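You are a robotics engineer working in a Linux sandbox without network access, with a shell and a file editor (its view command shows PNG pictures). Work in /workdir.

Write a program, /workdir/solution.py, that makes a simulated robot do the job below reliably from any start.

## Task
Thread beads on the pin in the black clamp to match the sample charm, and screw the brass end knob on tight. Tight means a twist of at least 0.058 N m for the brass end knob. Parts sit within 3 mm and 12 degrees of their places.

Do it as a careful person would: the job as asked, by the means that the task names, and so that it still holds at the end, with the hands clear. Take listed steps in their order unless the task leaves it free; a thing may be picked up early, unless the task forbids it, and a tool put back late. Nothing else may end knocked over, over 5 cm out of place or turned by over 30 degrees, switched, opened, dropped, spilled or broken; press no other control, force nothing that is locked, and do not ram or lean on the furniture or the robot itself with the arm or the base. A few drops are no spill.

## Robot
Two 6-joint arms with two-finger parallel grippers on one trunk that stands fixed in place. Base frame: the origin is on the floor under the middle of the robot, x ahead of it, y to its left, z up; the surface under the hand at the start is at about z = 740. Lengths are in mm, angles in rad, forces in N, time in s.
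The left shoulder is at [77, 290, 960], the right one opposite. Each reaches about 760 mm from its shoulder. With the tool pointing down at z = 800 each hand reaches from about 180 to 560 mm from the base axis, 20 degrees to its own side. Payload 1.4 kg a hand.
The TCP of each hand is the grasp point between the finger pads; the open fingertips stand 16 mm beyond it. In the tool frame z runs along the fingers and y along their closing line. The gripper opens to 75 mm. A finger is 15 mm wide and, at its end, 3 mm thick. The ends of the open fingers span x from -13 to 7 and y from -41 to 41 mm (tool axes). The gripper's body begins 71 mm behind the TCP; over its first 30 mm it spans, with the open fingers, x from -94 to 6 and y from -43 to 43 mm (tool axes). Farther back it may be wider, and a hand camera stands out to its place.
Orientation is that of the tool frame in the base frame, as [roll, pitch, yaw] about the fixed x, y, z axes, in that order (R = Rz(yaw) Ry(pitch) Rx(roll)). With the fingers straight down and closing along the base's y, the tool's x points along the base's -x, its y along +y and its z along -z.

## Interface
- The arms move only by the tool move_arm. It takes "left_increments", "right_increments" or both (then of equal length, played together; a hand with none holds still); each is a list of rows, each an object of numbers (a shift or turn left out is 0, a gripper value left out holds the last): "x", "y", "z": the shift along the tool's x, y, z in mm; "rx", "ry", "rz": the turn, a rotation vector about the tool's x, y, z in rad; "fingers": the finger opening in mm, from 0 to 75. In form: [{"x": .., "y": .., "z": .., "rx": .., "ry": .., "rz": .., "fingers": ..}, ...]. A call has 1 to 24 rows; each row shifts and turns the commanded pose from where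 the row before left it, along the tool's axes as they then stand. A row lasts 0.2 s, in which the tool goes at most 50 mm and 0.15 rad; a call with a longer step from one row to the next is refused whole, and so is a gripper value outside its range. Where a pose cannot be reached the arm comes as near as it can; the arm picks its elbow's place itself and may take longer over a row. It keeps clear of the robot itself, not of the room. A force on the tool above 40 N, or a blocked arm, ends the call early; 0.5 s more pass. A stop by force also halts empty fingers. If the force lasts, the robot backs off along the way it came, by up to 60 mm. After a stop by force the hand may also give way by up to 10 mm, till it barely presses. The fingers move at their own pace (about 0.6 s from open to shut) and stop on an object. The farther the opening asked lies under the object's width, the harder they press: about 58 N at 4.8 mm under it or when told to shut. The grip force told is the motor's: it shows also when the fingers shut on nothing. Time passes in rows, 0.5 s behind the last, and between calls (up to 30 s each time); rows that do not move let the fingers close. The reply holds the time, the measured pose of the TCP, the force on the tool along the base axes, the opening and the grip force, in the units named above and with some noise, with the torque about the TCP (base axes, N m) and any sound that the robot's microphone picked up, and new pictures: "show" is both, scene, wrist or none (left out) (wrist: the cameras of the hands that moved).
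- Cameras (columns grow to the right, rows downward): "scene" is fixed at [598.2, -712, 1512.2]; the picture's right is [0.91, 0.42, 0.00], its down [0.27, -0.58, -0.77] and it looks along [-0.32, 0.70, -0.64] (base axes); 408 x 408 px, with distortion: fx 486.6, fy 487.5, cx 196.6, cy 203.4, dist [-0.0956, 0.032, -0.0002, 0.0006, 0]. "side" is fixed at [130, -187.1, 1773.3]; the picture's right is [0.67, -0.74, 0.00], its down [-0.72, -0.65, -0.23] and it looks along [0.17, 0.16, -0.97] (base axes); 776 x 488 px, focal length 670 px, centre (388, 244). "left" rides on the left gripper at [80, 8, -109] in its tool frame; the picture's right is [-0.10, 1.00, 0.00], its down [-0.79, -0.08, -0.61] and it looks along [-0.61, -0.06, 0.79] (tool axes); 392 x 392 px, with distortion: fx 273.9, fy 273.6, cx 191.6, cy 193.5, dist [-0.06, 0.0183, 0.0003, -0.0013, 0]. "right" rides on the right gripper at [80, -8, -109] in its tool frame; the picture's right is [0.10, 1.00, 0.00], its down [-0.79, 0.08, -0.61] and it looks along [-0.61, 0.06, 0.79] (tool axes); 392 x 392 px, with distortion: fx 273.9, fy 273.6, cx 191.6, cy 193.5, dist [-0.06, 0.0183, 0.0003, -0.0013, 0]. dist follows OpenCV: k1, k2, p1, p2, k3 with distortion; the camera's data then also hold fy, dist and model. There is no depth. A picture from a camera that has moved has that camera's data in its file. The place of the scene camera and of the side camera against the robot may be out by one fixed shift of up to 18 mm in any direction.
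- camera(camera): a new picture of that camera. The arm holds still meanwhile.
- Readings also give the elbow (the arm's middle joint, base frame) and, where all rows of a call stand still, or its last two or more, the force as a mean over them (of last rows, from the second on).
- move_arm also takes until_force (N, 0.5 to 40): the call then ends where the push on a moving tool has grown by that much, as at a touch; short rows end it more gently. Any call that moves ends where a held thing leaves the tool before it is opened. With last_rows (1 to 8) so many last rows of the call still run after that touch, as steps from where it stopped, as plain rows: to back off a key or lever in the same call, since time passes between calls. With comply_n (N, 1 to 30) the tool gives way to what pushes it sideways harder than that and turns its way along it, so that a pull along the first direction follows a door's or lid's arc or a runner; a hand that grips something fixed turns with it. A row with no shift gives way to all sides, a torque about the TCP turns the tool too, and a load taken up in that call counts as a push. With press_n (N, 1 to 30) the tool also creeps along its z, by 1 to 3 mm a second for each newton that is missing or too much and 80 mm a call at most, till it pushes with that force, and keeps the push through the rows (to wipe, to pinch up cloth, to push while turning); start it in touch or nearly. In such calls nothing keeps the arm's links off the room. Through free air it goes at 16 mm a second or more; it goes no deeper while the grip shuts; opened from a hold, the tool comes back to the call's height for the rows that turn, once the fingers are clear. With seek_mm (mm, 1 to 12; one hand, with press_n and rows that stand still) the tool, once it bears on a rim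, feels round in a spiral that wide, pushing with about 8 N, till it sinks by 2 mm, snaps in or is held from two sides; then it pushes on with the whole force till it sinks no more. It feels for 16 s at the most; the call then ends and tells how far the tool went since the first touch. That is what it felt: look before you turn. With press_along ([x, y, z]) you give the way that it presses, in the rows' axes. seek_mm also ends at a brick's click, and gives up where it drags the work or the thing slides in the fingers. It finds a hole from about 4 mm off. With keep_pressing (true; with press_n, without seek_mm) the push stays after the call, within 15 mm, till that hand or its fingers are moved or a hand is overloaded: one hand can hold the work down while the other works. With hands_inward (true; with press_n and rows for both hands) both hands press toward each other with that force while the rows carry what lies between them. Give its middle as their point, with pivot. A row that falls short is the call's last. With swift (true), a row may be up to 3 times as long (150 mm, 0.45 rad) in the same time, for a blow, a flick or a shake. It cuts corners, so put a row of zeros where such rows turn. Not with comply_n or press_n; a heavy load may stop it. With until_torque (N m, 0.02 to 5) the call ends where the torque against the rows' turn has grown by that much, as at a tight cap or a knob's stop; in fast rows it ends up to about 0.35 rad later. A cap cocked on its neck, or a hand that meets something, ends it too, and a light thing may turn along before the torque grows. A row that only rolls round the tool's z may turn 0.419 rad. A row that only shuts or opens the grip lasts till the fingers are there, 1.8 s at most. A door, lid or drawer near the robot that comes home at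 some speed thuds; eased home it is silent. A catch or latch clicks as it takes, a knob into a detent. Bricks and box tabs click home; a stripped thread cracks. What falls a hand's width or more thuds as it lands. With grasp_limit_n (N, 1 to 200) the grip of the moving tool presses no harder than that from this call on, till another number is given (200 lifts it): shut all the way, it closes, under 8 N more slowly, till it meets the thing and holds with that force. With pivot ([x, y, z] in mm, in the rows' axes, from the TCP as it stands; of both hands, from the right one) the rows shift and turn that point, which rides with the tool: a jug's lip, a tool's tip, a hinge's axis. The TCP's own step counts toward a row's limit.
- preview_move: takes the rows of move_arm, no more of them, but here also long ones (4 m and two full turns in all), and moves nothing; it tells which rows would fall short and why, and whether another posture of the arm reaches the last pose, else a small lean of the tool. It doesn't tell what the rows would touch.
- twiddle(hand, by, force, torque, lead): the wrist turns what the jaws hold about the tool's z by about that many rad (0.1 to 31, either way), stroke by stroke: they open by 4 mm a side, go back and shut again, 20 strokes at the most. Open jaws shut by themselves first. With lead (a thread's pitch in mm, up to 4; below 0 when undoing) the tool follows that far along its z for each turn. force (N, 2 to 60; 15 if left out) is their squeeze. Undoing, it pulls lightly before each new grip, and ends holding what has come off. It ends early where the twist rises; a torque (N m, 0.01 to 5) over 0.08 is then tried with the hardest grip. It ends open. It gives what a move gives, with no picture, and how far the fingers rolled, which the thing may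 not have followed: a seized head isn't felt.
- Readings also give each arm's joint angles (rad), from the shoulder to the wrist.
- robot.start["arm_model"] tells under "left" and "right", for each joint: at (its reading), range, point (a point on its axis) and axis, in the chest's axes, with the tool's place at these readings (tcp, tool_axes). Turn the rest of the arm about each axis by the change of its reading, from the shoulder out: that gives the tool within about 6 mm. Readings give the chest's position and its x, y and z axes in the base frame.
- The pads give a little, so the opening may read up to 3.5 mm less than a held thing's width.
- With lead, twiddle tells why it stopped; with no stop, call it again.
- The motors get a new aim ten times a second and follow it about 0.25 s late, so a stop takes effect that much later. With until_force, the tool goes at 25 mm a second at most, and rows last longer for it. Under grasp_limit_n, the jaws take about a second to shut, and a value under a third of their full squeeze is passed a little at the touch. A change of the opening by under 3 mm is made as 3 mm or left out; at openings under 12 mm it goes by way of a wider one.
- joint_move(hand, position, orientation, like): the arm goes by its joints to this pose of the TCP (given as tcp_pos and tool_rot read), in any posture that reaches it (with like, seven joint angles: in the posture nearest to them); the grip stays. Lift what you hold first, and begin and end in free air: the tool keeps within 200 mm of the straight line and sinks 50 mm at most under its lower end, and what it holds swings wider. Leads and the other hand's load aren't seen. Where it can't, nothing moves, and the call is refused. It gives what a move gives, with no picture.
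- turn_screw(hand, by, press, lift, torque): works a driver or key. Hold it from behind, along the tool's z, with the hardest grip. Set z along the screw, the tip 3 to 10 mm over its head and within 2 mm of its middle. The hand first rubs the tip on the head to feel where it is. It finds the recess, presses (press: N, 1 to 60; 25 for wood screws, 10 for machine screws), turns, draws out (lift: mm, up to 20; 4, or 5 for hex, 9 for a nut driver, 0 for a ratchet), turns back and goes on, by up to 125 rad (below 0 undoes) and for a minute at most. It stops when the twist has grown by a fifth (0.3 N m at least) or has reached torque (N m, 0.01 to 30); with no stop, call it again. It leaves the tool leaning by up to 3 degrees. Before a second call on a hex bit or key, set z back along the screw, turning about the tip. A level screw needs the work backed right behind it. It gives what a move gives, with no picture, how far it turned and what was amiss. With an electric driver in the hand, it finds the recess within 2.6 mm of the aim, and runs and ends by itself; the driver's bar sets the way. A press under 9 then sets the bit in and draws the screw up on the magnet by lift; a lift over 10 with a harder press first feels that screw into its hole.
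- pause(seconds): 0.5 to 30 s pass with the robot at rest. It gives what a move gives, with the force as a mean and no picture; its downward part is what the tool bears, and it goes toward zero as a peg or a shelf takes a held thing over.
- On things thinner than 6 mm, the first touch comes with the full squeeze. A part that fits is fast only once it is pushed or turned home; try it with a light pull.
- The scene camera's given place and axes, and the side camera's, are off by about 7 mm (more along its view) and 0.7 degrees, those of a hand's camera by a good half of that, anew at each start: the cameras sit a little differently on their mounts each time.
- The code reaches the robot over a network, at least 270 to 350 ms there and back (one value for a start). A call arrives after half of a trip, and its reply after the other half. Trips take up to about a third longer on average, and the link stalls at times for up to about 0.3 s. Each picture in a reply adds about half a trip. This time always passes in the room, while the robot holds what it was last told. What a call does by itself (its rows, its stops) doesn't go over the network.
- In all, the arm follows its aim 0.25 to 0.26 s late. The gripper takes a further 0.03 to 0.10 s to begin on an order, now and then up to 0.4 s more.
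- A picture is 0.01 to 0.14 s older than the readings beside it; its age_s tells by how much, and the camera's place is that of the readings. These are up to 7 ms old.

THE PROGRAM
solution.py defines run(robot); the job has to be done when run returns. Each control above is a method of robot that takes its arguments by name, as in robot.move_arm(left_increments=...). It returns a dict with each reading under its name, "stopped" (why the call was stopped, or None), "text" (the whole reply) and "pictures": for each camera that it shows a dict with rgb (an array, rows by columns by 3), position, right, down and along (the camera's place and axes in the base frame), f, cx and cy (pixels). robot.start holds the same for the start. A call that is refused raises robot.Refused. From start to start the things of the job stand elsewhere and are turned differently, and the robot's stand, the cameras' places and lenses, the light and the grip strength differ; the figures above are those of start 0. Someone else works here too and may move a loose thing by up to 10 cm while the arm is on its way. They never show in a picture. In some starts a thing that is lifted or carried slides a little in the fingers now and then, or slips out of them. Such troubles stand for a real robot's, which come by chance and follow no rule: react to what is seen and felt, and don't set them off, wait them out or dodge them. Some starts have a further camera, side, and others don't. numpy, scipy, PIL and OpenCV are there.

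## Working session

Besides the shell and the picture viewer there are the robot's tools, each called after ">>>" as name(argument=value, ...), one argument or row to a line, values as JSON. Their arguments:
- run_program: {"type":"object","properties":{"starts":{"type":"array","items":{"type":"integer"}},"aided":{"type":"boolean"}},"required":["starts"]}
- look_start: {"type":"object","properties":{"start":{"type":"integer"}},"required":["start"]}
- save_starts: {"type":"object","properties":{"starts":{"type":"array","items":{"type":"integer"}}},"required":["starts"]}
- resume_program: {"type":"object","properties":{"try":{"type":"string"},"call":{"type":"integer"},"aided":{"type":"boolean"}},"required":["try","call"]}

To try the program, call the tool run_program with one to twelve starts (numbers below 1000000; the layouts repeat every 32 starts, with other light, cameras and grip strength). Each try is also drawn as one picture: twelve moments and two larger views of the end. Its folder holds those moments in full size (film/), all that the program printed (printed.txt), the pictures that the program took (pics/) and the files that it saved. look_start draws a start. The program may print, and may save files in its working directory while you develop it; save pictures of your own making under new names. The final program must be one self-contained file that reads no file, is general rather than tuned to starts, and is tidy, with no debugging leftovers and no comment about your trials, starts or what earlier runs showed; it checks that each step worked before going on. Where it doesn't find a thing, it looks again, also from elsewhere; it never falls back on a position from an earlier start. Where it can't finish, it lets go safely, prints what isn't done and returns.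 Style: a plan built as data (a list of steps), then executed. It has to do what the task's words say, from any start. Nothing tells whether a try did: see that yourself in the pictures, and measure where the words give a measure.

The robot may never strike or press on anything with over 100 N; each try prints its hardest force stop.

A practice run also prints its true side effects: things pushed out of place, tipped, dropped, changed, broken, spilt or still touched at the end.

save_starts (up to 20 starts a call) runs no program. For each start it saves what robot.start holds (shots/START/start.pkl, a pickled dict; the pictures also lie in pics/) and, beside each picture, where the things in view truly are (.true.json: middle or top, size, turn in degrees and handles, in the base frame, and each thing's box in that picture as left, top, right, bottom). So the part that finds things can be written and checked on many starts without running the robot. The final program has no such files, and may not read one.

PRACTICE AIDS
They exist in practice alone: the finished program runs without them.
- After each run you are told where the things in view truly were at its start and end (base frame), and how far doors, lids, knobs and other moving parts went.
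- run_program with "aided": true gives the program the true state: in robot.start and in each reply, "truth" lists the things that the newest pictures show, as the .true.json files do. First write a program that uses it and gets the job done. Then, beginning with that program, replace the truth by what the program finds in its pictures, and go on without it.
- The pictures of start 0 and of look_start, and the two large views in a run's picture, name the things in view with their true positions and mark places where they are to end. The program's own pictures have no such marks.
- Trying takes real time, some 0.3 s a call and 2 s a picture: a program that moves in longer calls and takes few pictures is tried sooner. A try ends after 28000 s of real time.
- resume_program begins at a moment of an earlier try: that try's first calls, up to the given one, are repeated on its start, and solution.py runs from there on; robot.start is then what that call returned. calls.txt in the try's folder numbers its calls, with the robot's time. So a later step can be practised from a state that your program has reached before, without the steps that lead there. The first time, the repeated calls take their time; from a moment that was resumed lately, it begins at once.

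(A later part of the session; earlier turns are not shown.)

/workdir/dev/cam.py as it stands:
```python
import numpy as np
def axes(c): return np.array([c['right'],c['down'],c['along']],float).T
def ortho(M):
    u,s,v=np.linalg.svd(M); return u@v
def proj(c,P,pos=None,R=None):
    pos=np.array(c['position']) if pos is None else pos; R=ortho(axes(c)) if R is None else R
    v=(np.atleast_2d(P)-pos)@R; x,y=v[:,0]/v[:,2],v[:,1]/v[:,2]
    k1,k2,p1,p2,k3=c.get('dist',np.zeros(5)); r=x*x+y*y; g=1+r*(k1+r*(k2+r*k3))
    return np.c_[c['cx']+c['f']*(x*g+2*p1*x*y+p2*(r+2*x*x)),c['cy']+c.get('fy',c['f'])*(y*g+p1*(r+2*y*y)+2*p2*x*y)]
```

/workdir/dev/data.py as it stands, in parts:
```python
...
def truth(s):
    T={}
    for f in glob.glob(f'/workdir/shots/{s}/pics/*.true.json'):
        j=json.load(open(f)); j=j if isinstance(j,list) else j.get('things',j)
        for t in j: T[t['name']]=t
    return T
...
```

```bash
cd /workdir; cat src/f_fit.py src/g_plan.py src/k_job.py
```

```text
# ---------------------------------------------------------------- measuring a part from close by

def along(axis, spin=0.0):
    """Axes whose third is the given unit vector: upright ones, spun and then tipped over the shortest way."""
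    hinge = np.cross(UP, axis) + [1e-9, 0, 0]
    return Rotation.from_rotvec(unit(hinge) * np.arccos(np.clip(axis[2], -1, 1))).as_matrix() @ turn(2, spin)


def outline(view, shape, middle, axes, count=48):
    """Pixels evenly spread round a shape's outline, and the outward normals there."""
    ring = cv2.convexHull(view.project(middle + shape.corners @ axes.T).astype(np.float32))[:, 0]
    ring = np.vstack([ring, ring[:1]])
    run = np.r_[0, np.cumsum(np.linalg.norm(np.diff(ring, axis=0), axis=1))]
    at = np.linspace(0, run[-1], count, endpoint=False) + [[-1], [0], [1]]
    before, pixels, after = np.stack([np.interp(at % run[-1], run, values) for values in ring.T], -1)
    return pixels, unit(after - before)[:, ::-1] * (1, -1)


def edge_strength(view, pixels, normals):
    """How fast the colour changes across the normals, as a share of the brightness per pixel."""
    slope = sample(view.slopes, pixels).reshape(pixels.shape[:-1] + (2, 3))
    return np.linalg.norm((slope * normals[..., None]).sum(-2), axis=-1)


def snap(view, pixels, normals, span, colour=None):
    """The whole-pixel shift that lays an outline best on the picture's edges, with the colour inside it."""
    shifts = box(*[np.arange(-span, span + 1)] * 2, [0])[:, :2]
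    moved = pixels + shifts[:, None]
    strength, seen = edge_strength(view, moved, normals), sample(view.open, moved, 0)
    score = strength / (strength + 0.05)
    if colour:
        inside, outside = (sample(view.masks[colour], moved + step * normals) for step in (-2, 3))
        score = score * (1 - sample(view.masks["black"], moved - 2 * normals) * (1 - inside)) + 0.3 * (inside - outside)
    return shifts[((seen * score).sum(1) / (seen.sum(1) + 2)).argmax()]


def edges(view, pixels, normals, span):
    """How far along each normal the nearest clear edge lies, and how much each may be trusted."""
    steps = np.arange(-span - 1, span + 1.01, 0.25)
    line = pixels[:, None] + steps[:, None] * normals[:, None]
    strength = edge_strength(view, line, normals[:, None])
    rows, peak = np.arange(len(pixels)), (strength * np.exp(-0.5 * (steps / span) ** 2))[:, 4:-4].argmax(1) + 4
    near = peak[:, None] + np.arange(-4, 5)
    bump = np.maximum(strength[rows[:, None], near] - 0.6 * strength[rows, peak, None], 0) + 1e-9
    trust = strength[rows, peak] / (strength[rows, peak] + 0.04) * (sample(view.open, line, 0).min(1) > 0.5)
    return (bump * steps[near]).sum(1) / bump.sum(1), trust


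def fit_outline(view, pixels, normals):
    """Shift and swell an outline onto the edges; returns the shift, the swell and each point's misfit and trust."""
    design, change = np.column_stack([normals, np.ones(len(normals))]), np.zeros(3)
    for span in (2.0, 1.25):
        offsets, trust = edges(view, pixels + change[:2] + change[2] * normals, normals, span)
        offsets = offsets + design @ change
        for _ in range(4):
            weighed = design.T * trust / (1 + ((offsets - design @ change) / (0.3 * span)) ** 2)
            change = np.linalg.solve(weighed @ design + np.diag([0.01, 0.01, 2.0]), weighed @ offsets)
    return change[:2], change[2], offsets - design @ change, trust


def colour_spot(view, colour, point, span):
    """The pixel near point's where a bead-sized patch of the colour lies, and how fully it fills it."""
    pixel = view.project(point)
    scale = view.lens["f"] / np.linalg.norm(point - view.camera()[0])
    mask = (view.masks[colour] & view.open).astype(np.float32)
    inner, outer = (disc(int(round(radius * scale))).astype(np.float32) for radius in (10, 14))
    core = cv2.filter2D(mask, -1, inner) / inner.sum()
    score = core - 0.5 * (cv2.filter2D(mask, -1, outer) - core * inner.sum()) / (outer.sum() - inner.sum())
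    rows, columns = np.indices(mask.shape)
    apart = np.hypot(columns - pixel[0], rows - pixel[1]) / (span * scale)
    score = np.where(apart < 1, cv2.GaussianBlur(score, (0, 0), 2) - 0.05 * apart ** 2, -1)
    row, column = np.unravel_index(score.argmax(), score.shape)
    return np.array([column, row], float), score.max()


def moved_to(view, point, pixel):
    """The point as far from the camera that shows at pixel."""
    place = view.camera()[0]
    return place + view.rays(pixel[None])[0] * np.linalg.norm(point - place)


def place_in(view, shape, middle, axes, span, colour=None, hidden=None):
    """Lay a shape on a picture near middle; returns where it then lies and how ill it fits."""
    pixels, normals = outline(view, shape, middle, axes)
    if hidden is not None:
        shown = sample(hidden, pixels) < 0.5
        if shown.sum() < 10:
            return middle, 1.0
        pixels, normals = pixels[shown], normals[shown]
    shift = snap(view, pixels, normals, span, colour)
    fine, swell, misfit, trust = fit_outline(view, pixels + shift, normals)
    seen = sample(view.open, pixels + shift, 0)
    fault = (trust * np.minimum((misfit + 0.4 * swell) ** 2, 1) + (seen - trust).clip(0) * 0.3).sum() / (seen.sum() + 1e-3)
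    return moved_to(view, middle, view.project(middle) + shift + fine), fault if seen.mean() > 0.3 else 1.0


def colour_fault(view, colour, shape, middle, axes):
    """How far the colour fails to stop at a shape's outline."""
    pixels, normals = outline(view, shape, middle, axes)
    inside, outside = (sample(view.masks[colour], pixels + step * normals).mean() for step in (-2.5, 3))
    return 1 - inside + outside


def hole_evidence(view, shape, middle, axes):
    """For hole axes (n by 3): how much dark area, in square mm, a picture shows where the hole would be."""
    ring, normals = outline(view, shape, middle, axes.T if shape is CUBE else np.eye(3))
    inside = np.zeros(view.light.shape, np.uint8)
    fill_hull(inside, ring - 0.7 * normals, 1)
    light = view.light * inside
    dark = inside * view.open * (1 - light / (cv2.morphologyEx(light, cv2.MORPH_CLOSE, disc(6)) + 1))
    across = unit(np.cross(axes, [0.6, 0.8, 1e-3]))
    angles = np.arange(16)[:, None] * np.pi * (3 - np.sqrt(5))
    spokes = (np.cos(angles) * across[:, None] + np.sin(angles) * np.cross(axes, across)[:, None])
    spokes *= HOLE * np.sqrt((np.arange(16)[:, None] + 0.5) / 16)
    total = 0.0
    for end in (-1,) if shape is KNOB else (-1, 1):
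        mouths = middle + end * (shape.below - 0.3) * axes
        pixels = view.project(mouths[:, None] + spokes)
        facing = (unit(view.camera()[0] - mouths) * end * axes).sum(1).clip(0)
        total = total + np.pi * HOLE ** 2 * facing * ((sample(dark, pixels) - 0.2) * sample(view.open, pixels, 0)).mean(1)
    return total


def outline_evidence(view, shape, middle, axes):
    """For hole axes (n by 3) of a nearly round shape: how well its outline in a picture suits each."""
    radius = shape.reach(np.linspace(-1, 1, 21)).mean()
    pixels, normals = outline(view, Shape("ball", 0, 0, 0, ball(radius, -radius, radius)), middle, np.eye(3))
    offsets, trust = edges(view, pixels, normals, 1.5)
    steps = (view.rays(pixels + normals) - view.rays(pixels)) * np.linalg.norm(middle - view.camera()[0])
    misfit = radius + offsets * np.linalg.norm(steps, axis=1) - shape.reach(axes @ unit(steps).T)
    design, weights = np.column_stack([normals, np.ones(len(normals))]), np.tile(trust, (len(axes), 1))
    for _ in range(3):
        normal = np.einsum("dk,ki,kj->dij", weights, design, design) + np.diag([0.01, 0.01, 3])
        left = misfit - np.linalg.solve(normal, ((weights * misfit) @ design)[..., None])[..., 0] @ design.T
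        weights = trust / (1 + (left / 0.2) ** 2)
    return -0.15 * (trust * np.log1p((left / 0.2) ** 2)).sum(1)


def cone(axis, step, count):
    """Unit vectors on a grid round axis."""
    grid = box(*[np.arange(-count, count + 1) * step] * 2, [1])
    return unit(grid) @ along(axis).T


def directions(step):
    """Unit vectors spread evenly all round."""
    heights = np.linspace(1, -1, int(4 * np.pi / step ** 2))
    angles = np.arange(len(heights)) * np.pi * (3 - np.sqrt(5))
    radii = np.sqrt(1 - heights ** 2)
    return np.column_stack([radii * np.cos(angles), radii * np.sin(angles), heights])


def hole_axis(views, middles, shape):
    """The axis of a round bead or the knob. Upright is taken unless the pictures clearly speak against it."""
    def evidence(axes):
        return sum(hole_evidence(view, shape, middle, axes) + outline_evidence(view, shape, middle, axes)
                   for view, middle in zip(views, middles))

    options = directions(deg(6))
    options = cone(options[evidence(options).argmax()], deg(1.5), 4)
    scores = evidence(np.vstack([options, UP]))
    axis = options[scores[:-1].argmax()]
    if shape is not KNOB and axis[2] < 0:
        axis = -axis
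    DEBUG.append((np.degrees(np.arccos(axis[2])), scores.max() - scores[-1]))
    return UP if axis[2] > np.cos(deg(14)) or scores.max() - scores[-1] < 1.5 else axis


DEBUG = []


def recognise(views, middles, colour, shapes):
    """The shape and axes that best fit a part seen near middles in the views; also its place in each, and the misfit."""
    def best(shape, options, starts, span):
        fits = []
        for axes in options:
            places, faults = zip(*(place_in(view, shape, middle, axes, span) for view, middle in zip(views, starts)))
            stray = np.mean([colour_fault(view, colour, shape, place, axes) for view, place in zip(views, places)])
            fits.append((np.mean(faults) + 0.3 * stray, shape, axes, places))
        return min(fits, key=lambda fit: fit[0])

    def refined(shape):
        lying = [along(turn(2, yaw)[:, 0]) for yaw in deg(np.arange(0, 180, 12))]
        options = {CUBE: turn(2, deg(np.arange(0, 90, 9))), BARREL: [np.eye(3), *lying]}.get(shape, [np.eye(3)])
        fit = best(shape, options, middles, 5)
        for step in deg([4, 2, 1]):
            _, _, axes, places = fit
            if shape is CUBE:
                fit = best(shape, turn(2, np.array([-step, 0, step])) @ axes, places, 0)
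            elif shape is BARREL and axes[2, 2] < 0.9:
                fit = best(shape, map(along, cone(axes[:, 2], step, 1)), places, 0)
        return fit

    fault, shape, axes, places = min(map(refined, shapes), key=lambda fit: fit[0])
    if shape is CUBE:
        evidence = sum(hole_evidence(view, shape, place, axes.T) for view, place in zip(views, places))
        axes = np.roll(axes, 2 - (evidence + (0, 0, 1)).argmax(), axis=1)
    elif shape is not BARREL:
        fault, shape, axes, places = best(shape, [along(hole_axis(views, places, shape))], places, 0)
    return shape, axes, places, fault


def meet(views, points, near, spread):
    """Where the lines of sight to points meet, given that it is within about spread of near; and how far they miss it."""
    total = np.diag(1 / np.broadcast_to(spread, 3) ** 2.0)
    pull, flats = total @ near, []
    for view, point in zip(views, points):
        ray = unit(point - view.camera()[0])
        flats.append(np.eye(3) - np.outer(ray, ray))
        total, pull = total + flats[-1] / 0.25 ** 2, pull + flats[-1] @ point / 0.25 ** 2
    found = np.linalg.solve(total, pull)
    return found, max(np.linalg.norm(flat @ (point - found)) for flat, point in zip(flats, points))


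def pin_tip_in(view, tip, foot, span):
    """Where the pin's tip lies in a picture, as a point near tip, and how clearly it shows; the pin is bare down to foot."""
    scale = view.lens["f"] / np.linalg.norm(tip - view.camera()[0])
    start, way = view.project(tip), unit(view.project(foot) - view.project(tip))
    side = np.array([way[1], -way[0]])
    bare = min(np.linalg.norm(view.project(foot) - start), 30 * scale)
    reach = int(span * scale)
    downs, acrosses = np.arange(-reach - 12, reach + bare + 1), np.arange(-reach - 8, reach + 8.1, 0.25)
    grid = start + downs[:, None, None] * way + acrosses[:, None] * side
    logs = np.log(sample(cv2.GaussianBlur(view.rgb, (0, 0), 0.6), grid) + 10)
    brass = cv2.blur(logs @ np.float32([0.35, 0.35, -1.2]), (int(6 * scale) | 1, 1))
    gap = int(12 * scale)
    ridge = np.minimum(brass - np.roll(brass, gap, 1), brass - np.roll(brass, -gap, 1)) * sample(view.open, grid, 0)
    level = np.clip(ridge / 0.25, -0.3, 1)
    sums = np.cumsum(level + 0.2 * np.clip(ridge, 0, 1), axis=0)
    length, rows = int(max(bare - 2, 4)), np.arange(11, 2 * reach + 13)
    near = min(length, 10)
    score = ((sums[rows + length] - sums[rows]) / length + (sums[rows + near] - sums[rows]) / near) / 2 - (sums[rows] - sums[rows - 8]) / 8
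    score -= 0.2 * (downs[rows, None] ** 2 + acrosses ** 2) / reach ** 2
    row, column = np.unravel_index(score[:, 32:-32].argmax(), score[:, 32:-32].shape)
    clarity, row, column = score[row, column + 32], rows[row], column + 32
    columns = column + np.arange(-gap, gap + 1)
    strip = brass[row + 2:row + 1 + length, columns]
    strip = strip - np.linspace(strip[:, 0], strip[:, -1], len(columns)).T
    weights = np.maximum(strip - 0.35 * strip.max(1, keepdims=True), 0) + 1e-6
    middles, runs = weights @ acrosses[columns] / weights.sum(1), np.arange(len(weights)) + 1.5
    trust = np.clip(ridge[row + 2:row + 1 + length, column] / 0.3, 0.01, 1)
    design, line = np.column_stack([np.ones(len(runs)), runs]), np.array([np.median(middles), 0])
    for _ in range(3):
        weighed = design.T * trust / (1 + ((middles - design @ line) / 0.3) ** 2)
        line = np.linalg.solve(weighed @ design + np.diag([0, 60]), weighed @ middles)
    profile = ridge[row - 4:row + 6, column]
    share = np.clip(profile / max(np.median(profile[-4:]), 0.05), 0, 1)
    end = downs[row + 3] + 0.5 - share[:-2].sum() + 0.8 * scale
    return moved_to(view, tip, start + end * way + line[0] * side), clarity


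# ---------------------------------------------------------------- choosing how to hold a part

HOVER = 35.0                                  # over a part on the table, or over the pin
PITCHES = deg(np.arange(-28, 49, 4))


@dataclass(eq=False)
class Grip:
    """A way to take a part; once it is taken, how it sits in the hand."""
    arm: Arm
    part: Part
    yaw: float
    pitch: float
    held: np.ndarray        # the part's middle, in tool axes
    opening: float
    cost: float

    @property
    def axes(self):
        return aim(self.yaw, self.pitch)

    @cached_property
    def part_axes(self):
        """The part's axes in the tool frame."""
        return self.axes.T @ self.part.axes

    @property
    def mouth(self):
        """The lower end of an upright part's hole, in tool axes."""
        return self.held - self.part.shape.below * self.part_axes[:, 2]


def rest_height(shape, axes):
    """How high a shape's middle lies when it rests turned like this."""
    return -(shape.corners @ axes[2]).min()


def hold_point(height, pitch):
    """Where between the pads to hold a middle that lies this high, so that the fingertips just clear the ground."""
    across = 0.5 + 4 * np.sin(pitch)
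    corner = np.maximum((7 - across) * np.sin(pitch), (-6 - across) * np.sin(pitch))
    deep = np.maximum(16 - (height - 1.6 - corner) / np.cos(pitch), 9.5)
    return np.stack([across, np.zeros_like(across), deep], -1)


def pose_cost(world, arm, middles, axes, held, opening, without, rises):
    """What speaks against holding tool points held at middles and at rises over them; infinite where it can't be done."""
    places = middles - np.einsum("nij,nj->ni", axes, np.broadcast_to(held, (len(axes), 3)))
    stack = np.array([arm.solve(places + rise * UP, axes) for rise in rises])
    limit = joint_room(stack).min(0)
    room = np.full(len(axes), -1.0)
    able = limit > deg(3)
    if able.any():
        room[able] = np.min([world.clearance(arm, joints[able], opening, without, graze=True) for joints in stack], axis=0)
    with np.errstate(invalid="ignore"):
        cost = 3 * np.exp(-room.clip(0) / 5) + 3 * np.exp(-limit.clip(0) / deg(6)) + 0.5 * (stack[0, :, 4:] ** 2).sum(1)
    return np.where(room > 0, cost, np.inf)


def grips(world, arm, part):
    """All ways in which the arm can take the part, with the closing line square to its hole."""
    axis = part.axes[:, 2]
    if axis[2] < 0.999:
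        yaws = np.arctan2(axis[1], axis[0]) + deg([0, 180])
    elif part.shape is CUBE:
        yaws = np.arctan2(part.axes[1, 0], part.axes[0, 0]) + deg([0, 90, 180, 270])
    else:
        yaws = deg(np.arange(-180, 180, 10))
    yaws, pitches, _ = box(yaws, PITCHES, [0]).T
    height = rest_height(part.shape, part.axes)
    middle = np.r_[part.middle[:2], world.floor(part.middle[None])[0] + height]
    held = hold_point(height, pitches)
    found = []
    for spare, penalty in ((14, 0), (8, 1.5)):
        opening = part.shape.width + spare
        costs = pose_cost(world, arm, middle, aim(yaws, pitches), held, opening, (part,), (0, 15, HOVER))
        costs = costs + penalty + 0.3 * (held[:, 2] - 9.5)
        found += [Grip(arm, part, yaws[i], pitches[i], held[i], opening, costs[i]) for i in np.flatnonzero(costs < np.inf)]
    return found


def pin_yaw(world, arm, shape, pitch, held):
    """The best yaw at which to hold a part over the pin, across the other hand's line of sight, and its cost."""
    other, = (each for each in world.arms if each is not arm)
    wish = (heading(arm, world.pin) + heading(other, world.pin)) / 2 - arm.side * deg(45)
    yaws = wish + deg(np.arange(-60, 61, 10))
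    middle = np.r_[world.pin, PIN_TIP + shape.below]
    costs = pose_cost(world, arm, middle, aim(yaws, pitch), held, shape.width + 14, ("pin",), (0, HOVER, -20))
    behind = (world.sample - world.pin) @ turn(2, yaws)[:, :2, :2]
    costs = costs + ((yaws - wish) / deg(25)) ** 2 + 2 * ((behind[:, 0] > 0) & (np.abs(behind[:, 1]) < 40))
    return yaws[costs.argmin()], costs.min()


def grip_for_pin(world, part):
    """The best grip of an upright part with which it can also be set on the pin, or None."""
    best, least = None, np.inf
    for arm in world.arms:
        at_pin = {}
        for grip in sorted(grips(world, arm, part), key=lambda grip: grip.cost):
            if grip.pitch not in at_pin:
                at_pin[grip.pitch] = pin_yaw(world, arm, part.shape, grip.pitch, grip.held)[1]
            cost = grip.cost + at_pin[grip.pitch] + ((grip.pitch - deg(20)) / deg(25)) ** 2
            if cost < least:
                best, least = grip, cost
    return best


# ---------------------------------------------------------------- the job

PARKED = deg([20, -2, 5, -8, 0, 0])
SURVEY = ((230, 290, 0, 0), (420, 300, 25, 8), (620, 290, -20, 0), (630, 110, 25, -8), (470, 140, -35, 0),
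          (560, -40, -10, 0), (380, 10, 15, -10), (300, -90, 20, 0), (200, 60, -10, 10), (300, 130, 35, 0))


class Job:
    def __init__(self, robot):
        self.arms = [Arm(robot, name) for name in SIDES]
        self.world = World(self.arms)
        self.views = []

    def park(self, arm):
        goal = PARKED * (arm.side, 1, 1, 1, 1, 1)
        if np.abs(arm.joints - goal).max() > deg(4):
            arm.follow(self.world.route(arm, goal))

    def go(self, arm, goal, without=()):
        """Take one arm to joint readings by a clear way, the other one being parked."""
        for other in self.arms:
            if other is not arm:
                self.park(other)
        arm.follow(self.world.route(arm, goal, without))

    def look(self, arm, target, swing, pitch, distance, aside=0.0):
        joints = self.world.viewpoint(arm, target, swing, pitch, distance, aside)[0]
        if joints is None:
            raise Trouble(f"the {arm.name} hand finds no place to look from")
        self.go(arm, joints)
        return arm.look()

    def get_ready(self):
        for arm in self.arms:
            arm.jump(arm.joints)
            place, axes = arm.pose()
            if place[2] < SAMPLE_TOP + 60:
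                arm.line(np.r_[place[:2], SAMPLE_TOP + 75], aim(np.arctan2(-axes[0, 1], axes[1, 1]), deg(5)))
            if arm.reading("width") < WIDE - 2:
                arm.fingers(WIDE)

    def survey(self):
        """Look over the table with both hands, learn the arms' errors and find the things."""
        world, views = self.world, []
        for arm in self.arms:
            own = [self.look(arm, np.array([x, y * arm.side, TABLE]), deg(swing * arm.side), deg(-12), 330, deg(aside * arm.side))
                   for x, y, swing, aside in SURVEY]
            arm.table_tint = table_tint(own)
            views += own
        self.views = views
        calibrate(self.arms, views, lambda blob: True)
        world.find_fixtures(views)
        calibrate(self.arms, views, world.is_loose, (7, 5, 4, 3, 3))
        world.find_fixtures(views)
        world.find_boards(views)
        world.find_parts(views)
```

```bash
cd /workdir; cat dev/trial.py dev/off.py dev/build.py dev/mock.py solution.py
```

```text
"""helpers for trials: logs the views for offline use"""
import core as C, numpy as np, pickle, time, traceback
from arm import watchdog
np.set_printoptions(precision=2,suppress=True,linewidth=200)
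LOG=[]; TAG=['']; TRUTH={}
_look=C.Arm.look
def note(r):
    for t in r.get('truth',[]): TRUTH[t['name']]=t
def look(self):
    r=self.robot.camera(camera=self.name); note(r)
    v=C.View(self,r['pictures'][self.name]); v.index=len(LOG)+1
    LOG.append(dict(arm=self.name,joints=v.joints,opening=v.opening,errors=self.errors.copy(),tint=self.table_tint,tag=TAG[0],truth={t['name']:t for t in r.get('truth',[])},width=self.reading('width')))
    return v
C.Arm.look=look
def save(**k): pickle.dump(dict(views=LOG,**k),open('log.pkl','wb'))
"""offline helpers"""
import core as C, numpy as np, glob, cv2, pickle, time
from data import loadpic, truth, start
np.set_printoptions(precision=2,suppress=True,linewidth=200)
class Fake:
    def __init__(s,n): s.start=start(n%32)
def arms(n):
    r=Fake(n); return [C.Arm(r,h) for h in C.SIDES]
def views(run,A,sel=slice(1,None)):
    V=[]
    for a in A:
        for f in sorted(glob.glob(f'{run}/pics/*_{a.name}.png'))[sel]:
            v=C.View(a,loadpic(f)); moved=v.joints-a.joints; a.play=np.clip(a.play-moved,-C.PLAY,C.PLAY); a.joints=v.joints.copy(); v.joints=v.joints+a.play; a_play=a.play; a.play=np.zeros(6); V.append(v)
    return V
COL=dict(red=(255,0,0),teal=(0,255,200),blue=(0,0,255),gold=(255,255,0),cream=(255,0,255))
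def draw(v,k=1):
    im=v.rgb.astype(np.uint8).copy()
    cs=cv2.findContours(v.hand_mask(0).astype(np.uint8),cv2.RETR_LIST,cv2.CHAIN_APPROX_NONE)[0]; cv2.drawContours(im,cs,-1,(0,255,0),1)
    for b in v.blobs: cv2.circle(im,tuple(int(x) for x in b.pixel),14,COL[b.colour],1)
    return im
def mont(ims,n,f='/workdir/dev/m.png',k=1):
    ims=[cv2.resize(i,None,fx=k,fy=k,interpolation=cv2.INTER_CUBIC) for i in ims]
    h=max(i.shape[0] for i in ims); w=max(i.shape[1] for i in ims)
    ims=[np.pad(i,((0,h-i.shape[0]),(0,w-i.shape[1]),(0,0))) for i in ims]
    while len(ims)%n: ims.append(ims[0]*0)
    cv2.imwrite(f,np.vstack([np.hstack(ims[i:i+n]) for i in range(0,len(ims),n)])[...,::-1])
def load(run):
    """arms, world, views of a trial that used dev/trial.py"""
    run=f'/workdir/runs/{run}' if not run.startswith('/') else run
    L=pickle.load(open(run+'/log.pkl','rb')); s=int(run.split('start')[1]); A=arms(s); by={a.name:a for a in A}
    files=[f for f in sorted(glob.glob(run+'/pics/*.png')) if f.endswith(('left.png','right.png')) and not f.split('/')[-1].startswith('000')]
    assert len(files)==len(L['views']),(len(files),len(L['views']))
    V=[]
    for f,m in zip(files,L['views']):
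        a=by[m['arm']]; v=C.View(a,loadpic(f)); v.joints=m['joints']; v.opening=m['opening']; v.tag=m['tag']; v.meta=m; v.file=f; V.append(v)
        a.errors=m['errors']; a.table_tint=m['tint']
    W=C.World(A); W.pin,W.sample,W.boards=L['pin'],L['sample'],L['boards']
    return A,W,V,L
def crop(v,p,r=30,k=4,im=None):
    u=v.project(np.array(p,float)); im=v.rgb if im is None else im
    return cv2.resize(cv2.getRectSubPix(im.astype(np.uint8),(2*r,2*r),(float(u[0]),float(u[1]))),None,fx=k,fy=k,interpolation=cv2.INTER_CUBIC)
import glob,sys
src=''.join(open(f).read() for f in sorted(glob.glob('/workdir/src/[a-z]_*.py')))
open('/workdir/dev/core.py','w').write(src.rstrip()+'\n')
"""dry run of a trial program against a robot that only follows its commands"""
import sys, importlib.util, os, pickle
sys.path.insert(0,'/workdir/dev')
from kin import *
class Mock:
    class Refused(Exception): pass
    def __init__(s,n):
        s.start=pickle.load(open(f'/workdir/shots/{n}/start.pkl','rb')); s.p={h:pose(s.start,h) for h in SIDE}; s.n=0
        import data; s.start['truth']=list(data.truth(n).values())
    def rep(s):
        s.n+=1; r=dict(s.start); r['stopped']=None
        for h in SIDE: r[h+'_tcp_pos']=list(s.p[h][0]); r[h+'_tool_rot']=list(Rot.from_matrix(s.p[h][1]).as_euler('xyz')); r[h+'_mean force']=[0,0,0]
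        return r
    def joint_move(s,hand,position,orientation): s.p[hand]=(np.array(position),Rot.from_euler('xyz',orientation).as_matrix()); return s.rep()
    def move_arm(s,**k):
        for h in SIDE:
            rows=k.get(h+'_increments')
            if rows is None: continue
            assert 1<=len(rows)<=24
            for w in rows:
                p,R=s.p[h]; d=np.array([w.get(c,0) for c in 'xyz']); v=np.array([w.get(c,0) for c in ('rx','ry','rz')])
                assert np.linalg.norm(d)<=50 and np.linalg.norm(v)<=0.15,(d,v)
                s.p[h]=(p+R@d,R@Rot.from_rotvec(v).as_matrix())
        return s.rep()
    def camera(s,**k): return s.rep()
    def pause(s,**k): return s.rep()
    def preview_move(s,**k): return s.rep()
if __name__=='__main__':
    sp=importlib.util.spec_from_file_location('sol','/workdir/solution.py'); m=importlib.util.module_from_spec(sp); sp.loader.exec_module(m)
    os.makedirs('/tmp/mock',exist_ok=True); os.chdir('/tmp/mock')
    for n in sys.argv[1:]:
        r=Mock(int(n)); m.run(r); print('mock',n,'calls',r.n)
import sys; sys.path.insert(0,'/workdir/dev')
from trial import *
deg=C.deg
def run(robot):
    watchdog(1200); note(robot.start); J=C.Job(robot); W=J.world
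    try:
        J.get_ready(); TAG[0]='survey'; J.survey()
        print('pin',W.pin,TRUTH['charm pin']['centre'],'sample',W.sample,TRUTH['sample charm']['centre'],np.array(W.scores),len(W.boards))
        off=np.r_[W.pin-TRUTH['charm pin']['centre'][:2],0]
        names=[n for n in TRUTH if n.endswith('bead') or 'knob' in n]
        for n in names:
            c=TRUTH[n]['centre']+off
            if min(np.linalg.norm(p.middle-c) for p in W.parts)>14: print('MISSED',n,c); W.parts.append(C.Part('x',c))
        print(len(W.parts),'parts')
        for arm in J.arms:
            for n in names:
                c=TRUTH[n]['centre']+off
                if (c[1]>0)!=(arm.side>0): continue
                TAG[0]=n
                for sw in (-50,0,50): J.look(arm,c,deg(sw),deg(5),170)
            if (W.sample[1]>0)==(arm.side>0):
                TAG[0]='sample'
                for sw in (-35,0,35): J.look(arm,np.r_[W.sample,850],deg(sw),deg(35),230)
            if (W.pin[1]>0)==(arm.side>0):
                TAG[0]='pin'
                for sw in (-25,0,25): J.look(arm,np.r_[W.pin,895],deg(sw),deg(30),175)
    except Exception: traceback.print_exc(file=sys.stdout)
    save(pin=W.pin,sample=W.sample,boards=W.boards,truth=TRUTH)
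```

View /workdir/start0/pics/000_side.png

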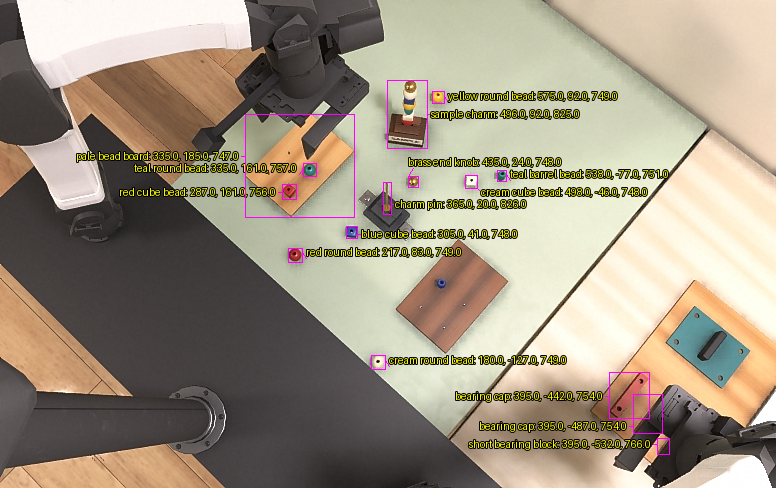

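```bash
cd /workdir; cat dev/t18.py dev/t25.py dev/data.py; ls runs/013_start0 | head; python - <<'E'
import sys; sys.path.insert(0,'dev')
import data
for k,v in data.truth(0).items(): print(k,v)
E
```

```text
from off import *
import sys
from collections import defaultdict
E=defaultdict(list); U=[]
for s in [0,5,11,15,16,18,19,21,23,25,26,31]:
    A,W,V,L=load(f'013_start{s}'); off=np.r_[W.pin-L['truth']['charm pin']['centre'][:2],0]
    for n in L['truth']:
        vs=[v for v in V if v.tag==n and n in v.meta['truth']]
        if not vs: continue
        t=vs[-1].meta['truth'][n]; w=n.split(); k='knob' if 'knob' in w else w[1]; col={'brass':'gold','yellow':'gold'}.get(w[0],w[0])
        c=t['centre']+off; sp=[C.colour_spot(v,col,c,14) for v in vs]; keep=[i for i,(p,f) in enumerate(sp) if f>0.1]
        if not keep: print(s,n,'not seen'); continue
        vs=[vs[i] for i in keep]; ms=[C.moved_to(v,c,sp[i][0]) for v,i in zip(vs,keep)]
        t0=time.process_time()
        shape,axes,ms,fault=C.recognise(vs,ms,col,C.BEAD_SHAPES+((C.KNOB,) if col=='gold' else ()))
        p,miss=C.meet(vs,ms,c,8); tilt=np.degrees(np.arccos(abs(axes[2,2]))); tt=min(t['tilt'],180-t['tilt'])
        yaw=C.wrap(np.degrees(np.arctan2(axes[1,0],axes[0,0]))-t['yaw'],90) if k=='cube' else 0
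        E[k].append((fault,miss,p[2]-c[2],tilt-tt,yaw,time.process_time()-t0))
        if k in ('round','knob') and not tt: U.append((k,)+C.DEBUG[-1])
        if shape.name!=k or abs(tilt-tt)>7 or tt>1 or abs(yaw)>5 or fault>0.45: print(s,n,len(vs),shape.name,np.array(C.DEBUG[-1:]),'fault %.2f miss %.1f tilt %.0f/%.0f yaw %.1f'%(fault,miss,tilt,tt,yaw))
    vs=[v for v in V if v.tag=='pin']; tip=np.r_[W.pin,900]; r=[C.pin_tip_in(v,tip,np.r_[W.pin,783],10) for v in vs]
    p,miss=C.meet(vs,[x[0] for x in r],tip,8); (s,'PIN',p-tip,'%.2f'%miss,np.array([x[1] for x in r]))
for k in E: print(k,np.percentile(E[k],[0,10,50,90,100],axis=0).T)
print([(k,int(a),round(float(b),1)) for k,a,b in U if a>8])
# planner feasibility on the true layouts
from off import *
SH=dict(round=C.ROUND,barrel=C.BARREL,knob=C.KNOB,cube=C.CUBE)
NEED=['red round bead','cream cube bead','teal barrel bead','yellow round bead','blue cube bead','cream round bead','brass end knob']
def world(s):
    T=truth(s); A=arms(s); W=C.World(A)
    for a in A: a.joints=C.PARKED*(a.side,1,1,1,1,1)
    for r in glob.glob(f'/workdir/runs/013_start{s}/log.pkl')[:1]: T={**pickle.load(open(r,'rb'))['truth'],**T}
    if 'charm pin' not in T: return None,None
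    W.pin=np.array(T['charm pin']['centre'][:2]); W.sample=np.array(T['sample charm']['centre'][:2]) if 'sample charm' in T else W.pin+[140,50]
    P={}
    for n,t in T.items():
        if 'bead board' in n: W.boards.append((np.array(t['centre'][:2]),C.turn(2,C.deg(t['yaw']))[:2,:2].T))
        if n.endswith('bead') or 'knob' in n:
            w=n.split(); P[n]=C.Part(w[0],np.array(t['centre']),shape=SH['knob' if 'knob' in w else w[1]],axes=C.turn(2,C.deg(t['yaw']))); P[n].tilt=t['tilt']; W.parts.append(P[n])
    return W,P
if __name__=='__main__':
  for s in range(32):
    W,P=world(s); out=[]; t=time.process_time()
    if W is None: continue
    for n in NEED:
        if n not in P: out.append('   ?    '); continue
        g=C.grip_for_pin(W,P[n]); W.parts.remove(P[n])
        out.append('%s%3.0f %3.1f'%(g.arm.name[0],np.degrees(g.pitch),g.cost) if g else 'NONE %s'%P[n].middle[:2].astype(int))
    print(s,W.pin.astype(int),' | '.join(out),'%.1fs'%(time.process_time()-t))
import json, glob, os, cv2, numpy as np, pickle
from kin import *
from cam import *
def loadpic(f):
    c=json.load(open(f[:-4]+'.json')); c['rgb']=cv2.imread(f)[...,::-1].copy(); c['file']=f; return c
def start(s): return pickle.load(open(f'/workdir/shots/{s}/start.pkl','rb'))
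def truth(s):
    T={}
    for f in glob.glob(f'/workdir/shots/{s}/pics/*.true.json'):
        j=json.load(open(f)); j=j if isinstance(j,list) else j.get('things',j)
        for t in j: T[t['name']]=t
    return T
def mount(h):
    r=start(0); p,R=pose(r,h); c=r['pictures'][h]
    return R.T@(np.array(c['position'])-p), R.T@ortho(axes(c))
calls.txt
film
film.png
log.pkl
pics
printed.txt
solution.py
red round bead {'name': 'red round bead', 'centre': [217.0, 83.0, 749.0], 'size': [22.0, 22.0, 19.0], 'yaw': -153.0, 'tilt': 0, 'foot_top_z': [740.0, 759.0], 'box': [125, -12, 143, -4]}
cream cube bead {'name': 'cream cube bead', 'centre': [498.0, -46.0, 748.0], 'size': [16.0, 16.0, 16.0], 'yaw': 33.0, 'tilt': 0, 'foot_top_z': [740.0, 756.0], 'box': [84, 187, 99, 202]}
teal barrel bead {'name': 'teal barrel bead', 'centre': [538.0, -77.0, 751.0], 'size': [15.0, 15.0, 22.0], 'yaw': -58.0, 'tilt': 0, 'foot_top_z': [740.0, 762.0], 'box': [76, 207, 84, 216]}
yellow round bead {'name': 'yellow round bead', 'centre': [575.0, 92.0, 749.0], 'size': [22.0, 22.0, 19.0], 'yaw': 38.0, 'tilt': 0, 'foot_top_z': [740.0, 759.0], 'box': [173, 217, 183, 229]}
blue cube bead {'name': 'blue cube bead', 'centre': [305.0, 41.0, 748.0], 'size': [16.0, 16.0, 16.0], 'yaw': -146.0, 'tilt': 0, 'foot_top_z': [740.0, 756.0], 'box': [105, 62, 125, 82]}
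cream round bead {'name': 'cream round bead', 'centre': [180.0, -127.0, 749.0], 'size': [22.0, 22.0, 19.0], 'yaw': 121.0, 'tilt': 0, 'foot_top_z': [740.0, 759.0]}
brass end knob {'name': 'brass end knob', 'centre': [435.0, 24.0, 748.0], 'size': [17.0, 17.0, 17.0], 'yaw': -98.0, 'tilt': 0, 'foot_top_z': [740.0, 757.0], 'box': [118, 154, 130, 167]}
charm pin {'name': 'charm pin', 'centre': [365.0, 20.0, 826.0], 'size': [18.0, 12.0, 148.0], 'yaw': -90.0, 'tilt': 0, 'foot_top_z': [752.0, 900.0], 'box': [73, 123, 113, 181]}
teal round bead {'name': 'teal round bead', 'centre': [335.0, 161.0, 757.0], 'size': [22.0, 22.0, 19.0], 'yaw': -90.0, 'tilt': 0, 'foot_top_z': [748.0, 767.0], 'box': [203, 82, 219, 99]}
red cube bead {'name': 'red cube bead', 'centre': [287.0, 161.0, 756.0], 'size': [16.0, 16.0, 16.0], 'yaw': -90.0, 'tilt': 0, 'foot_top_z': [748.0, 764.0], 'box': [203, 41, 217, 58]}
pale bead board {'name': 'pale bead board', 'centre': [335.0, 185.0, 747.0], 'size': [104.0, 152.0, 15.0], 'yaw': -90.0, 'tilt': 0, 'foot_top_z': [740.0, 755.0], 'box': [184, 16, 275, 141]}
short bearing block {'name': 'short bearing block', 'centre': [395.0, -577.0, 766.0], 'size': [14.0, 76.0, 37.0], 'yaw': -90.0, 'tilt': 0, 'foot_top_z': [748.0, 785.0]}
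bearing cap {'name': 'bearing cap', 'centre': [395.0, -487.0, 754.0], 'size': [14.0, 76.0, 12.0], 'yaw': -90.0, 'tilt': 0, 'foot_top_z': [748.0, 760.0]}
sample charm {'name': 'sample charm', 'centre': [496.0, 92.0, 825.0], 'size': [60.0, 50.0, 171.0], 'yaw': -57.0, 'tilt': 0, 'foot_top_z': [740.0, 911.0], 'box': [148, 168, 195, 272]}
```

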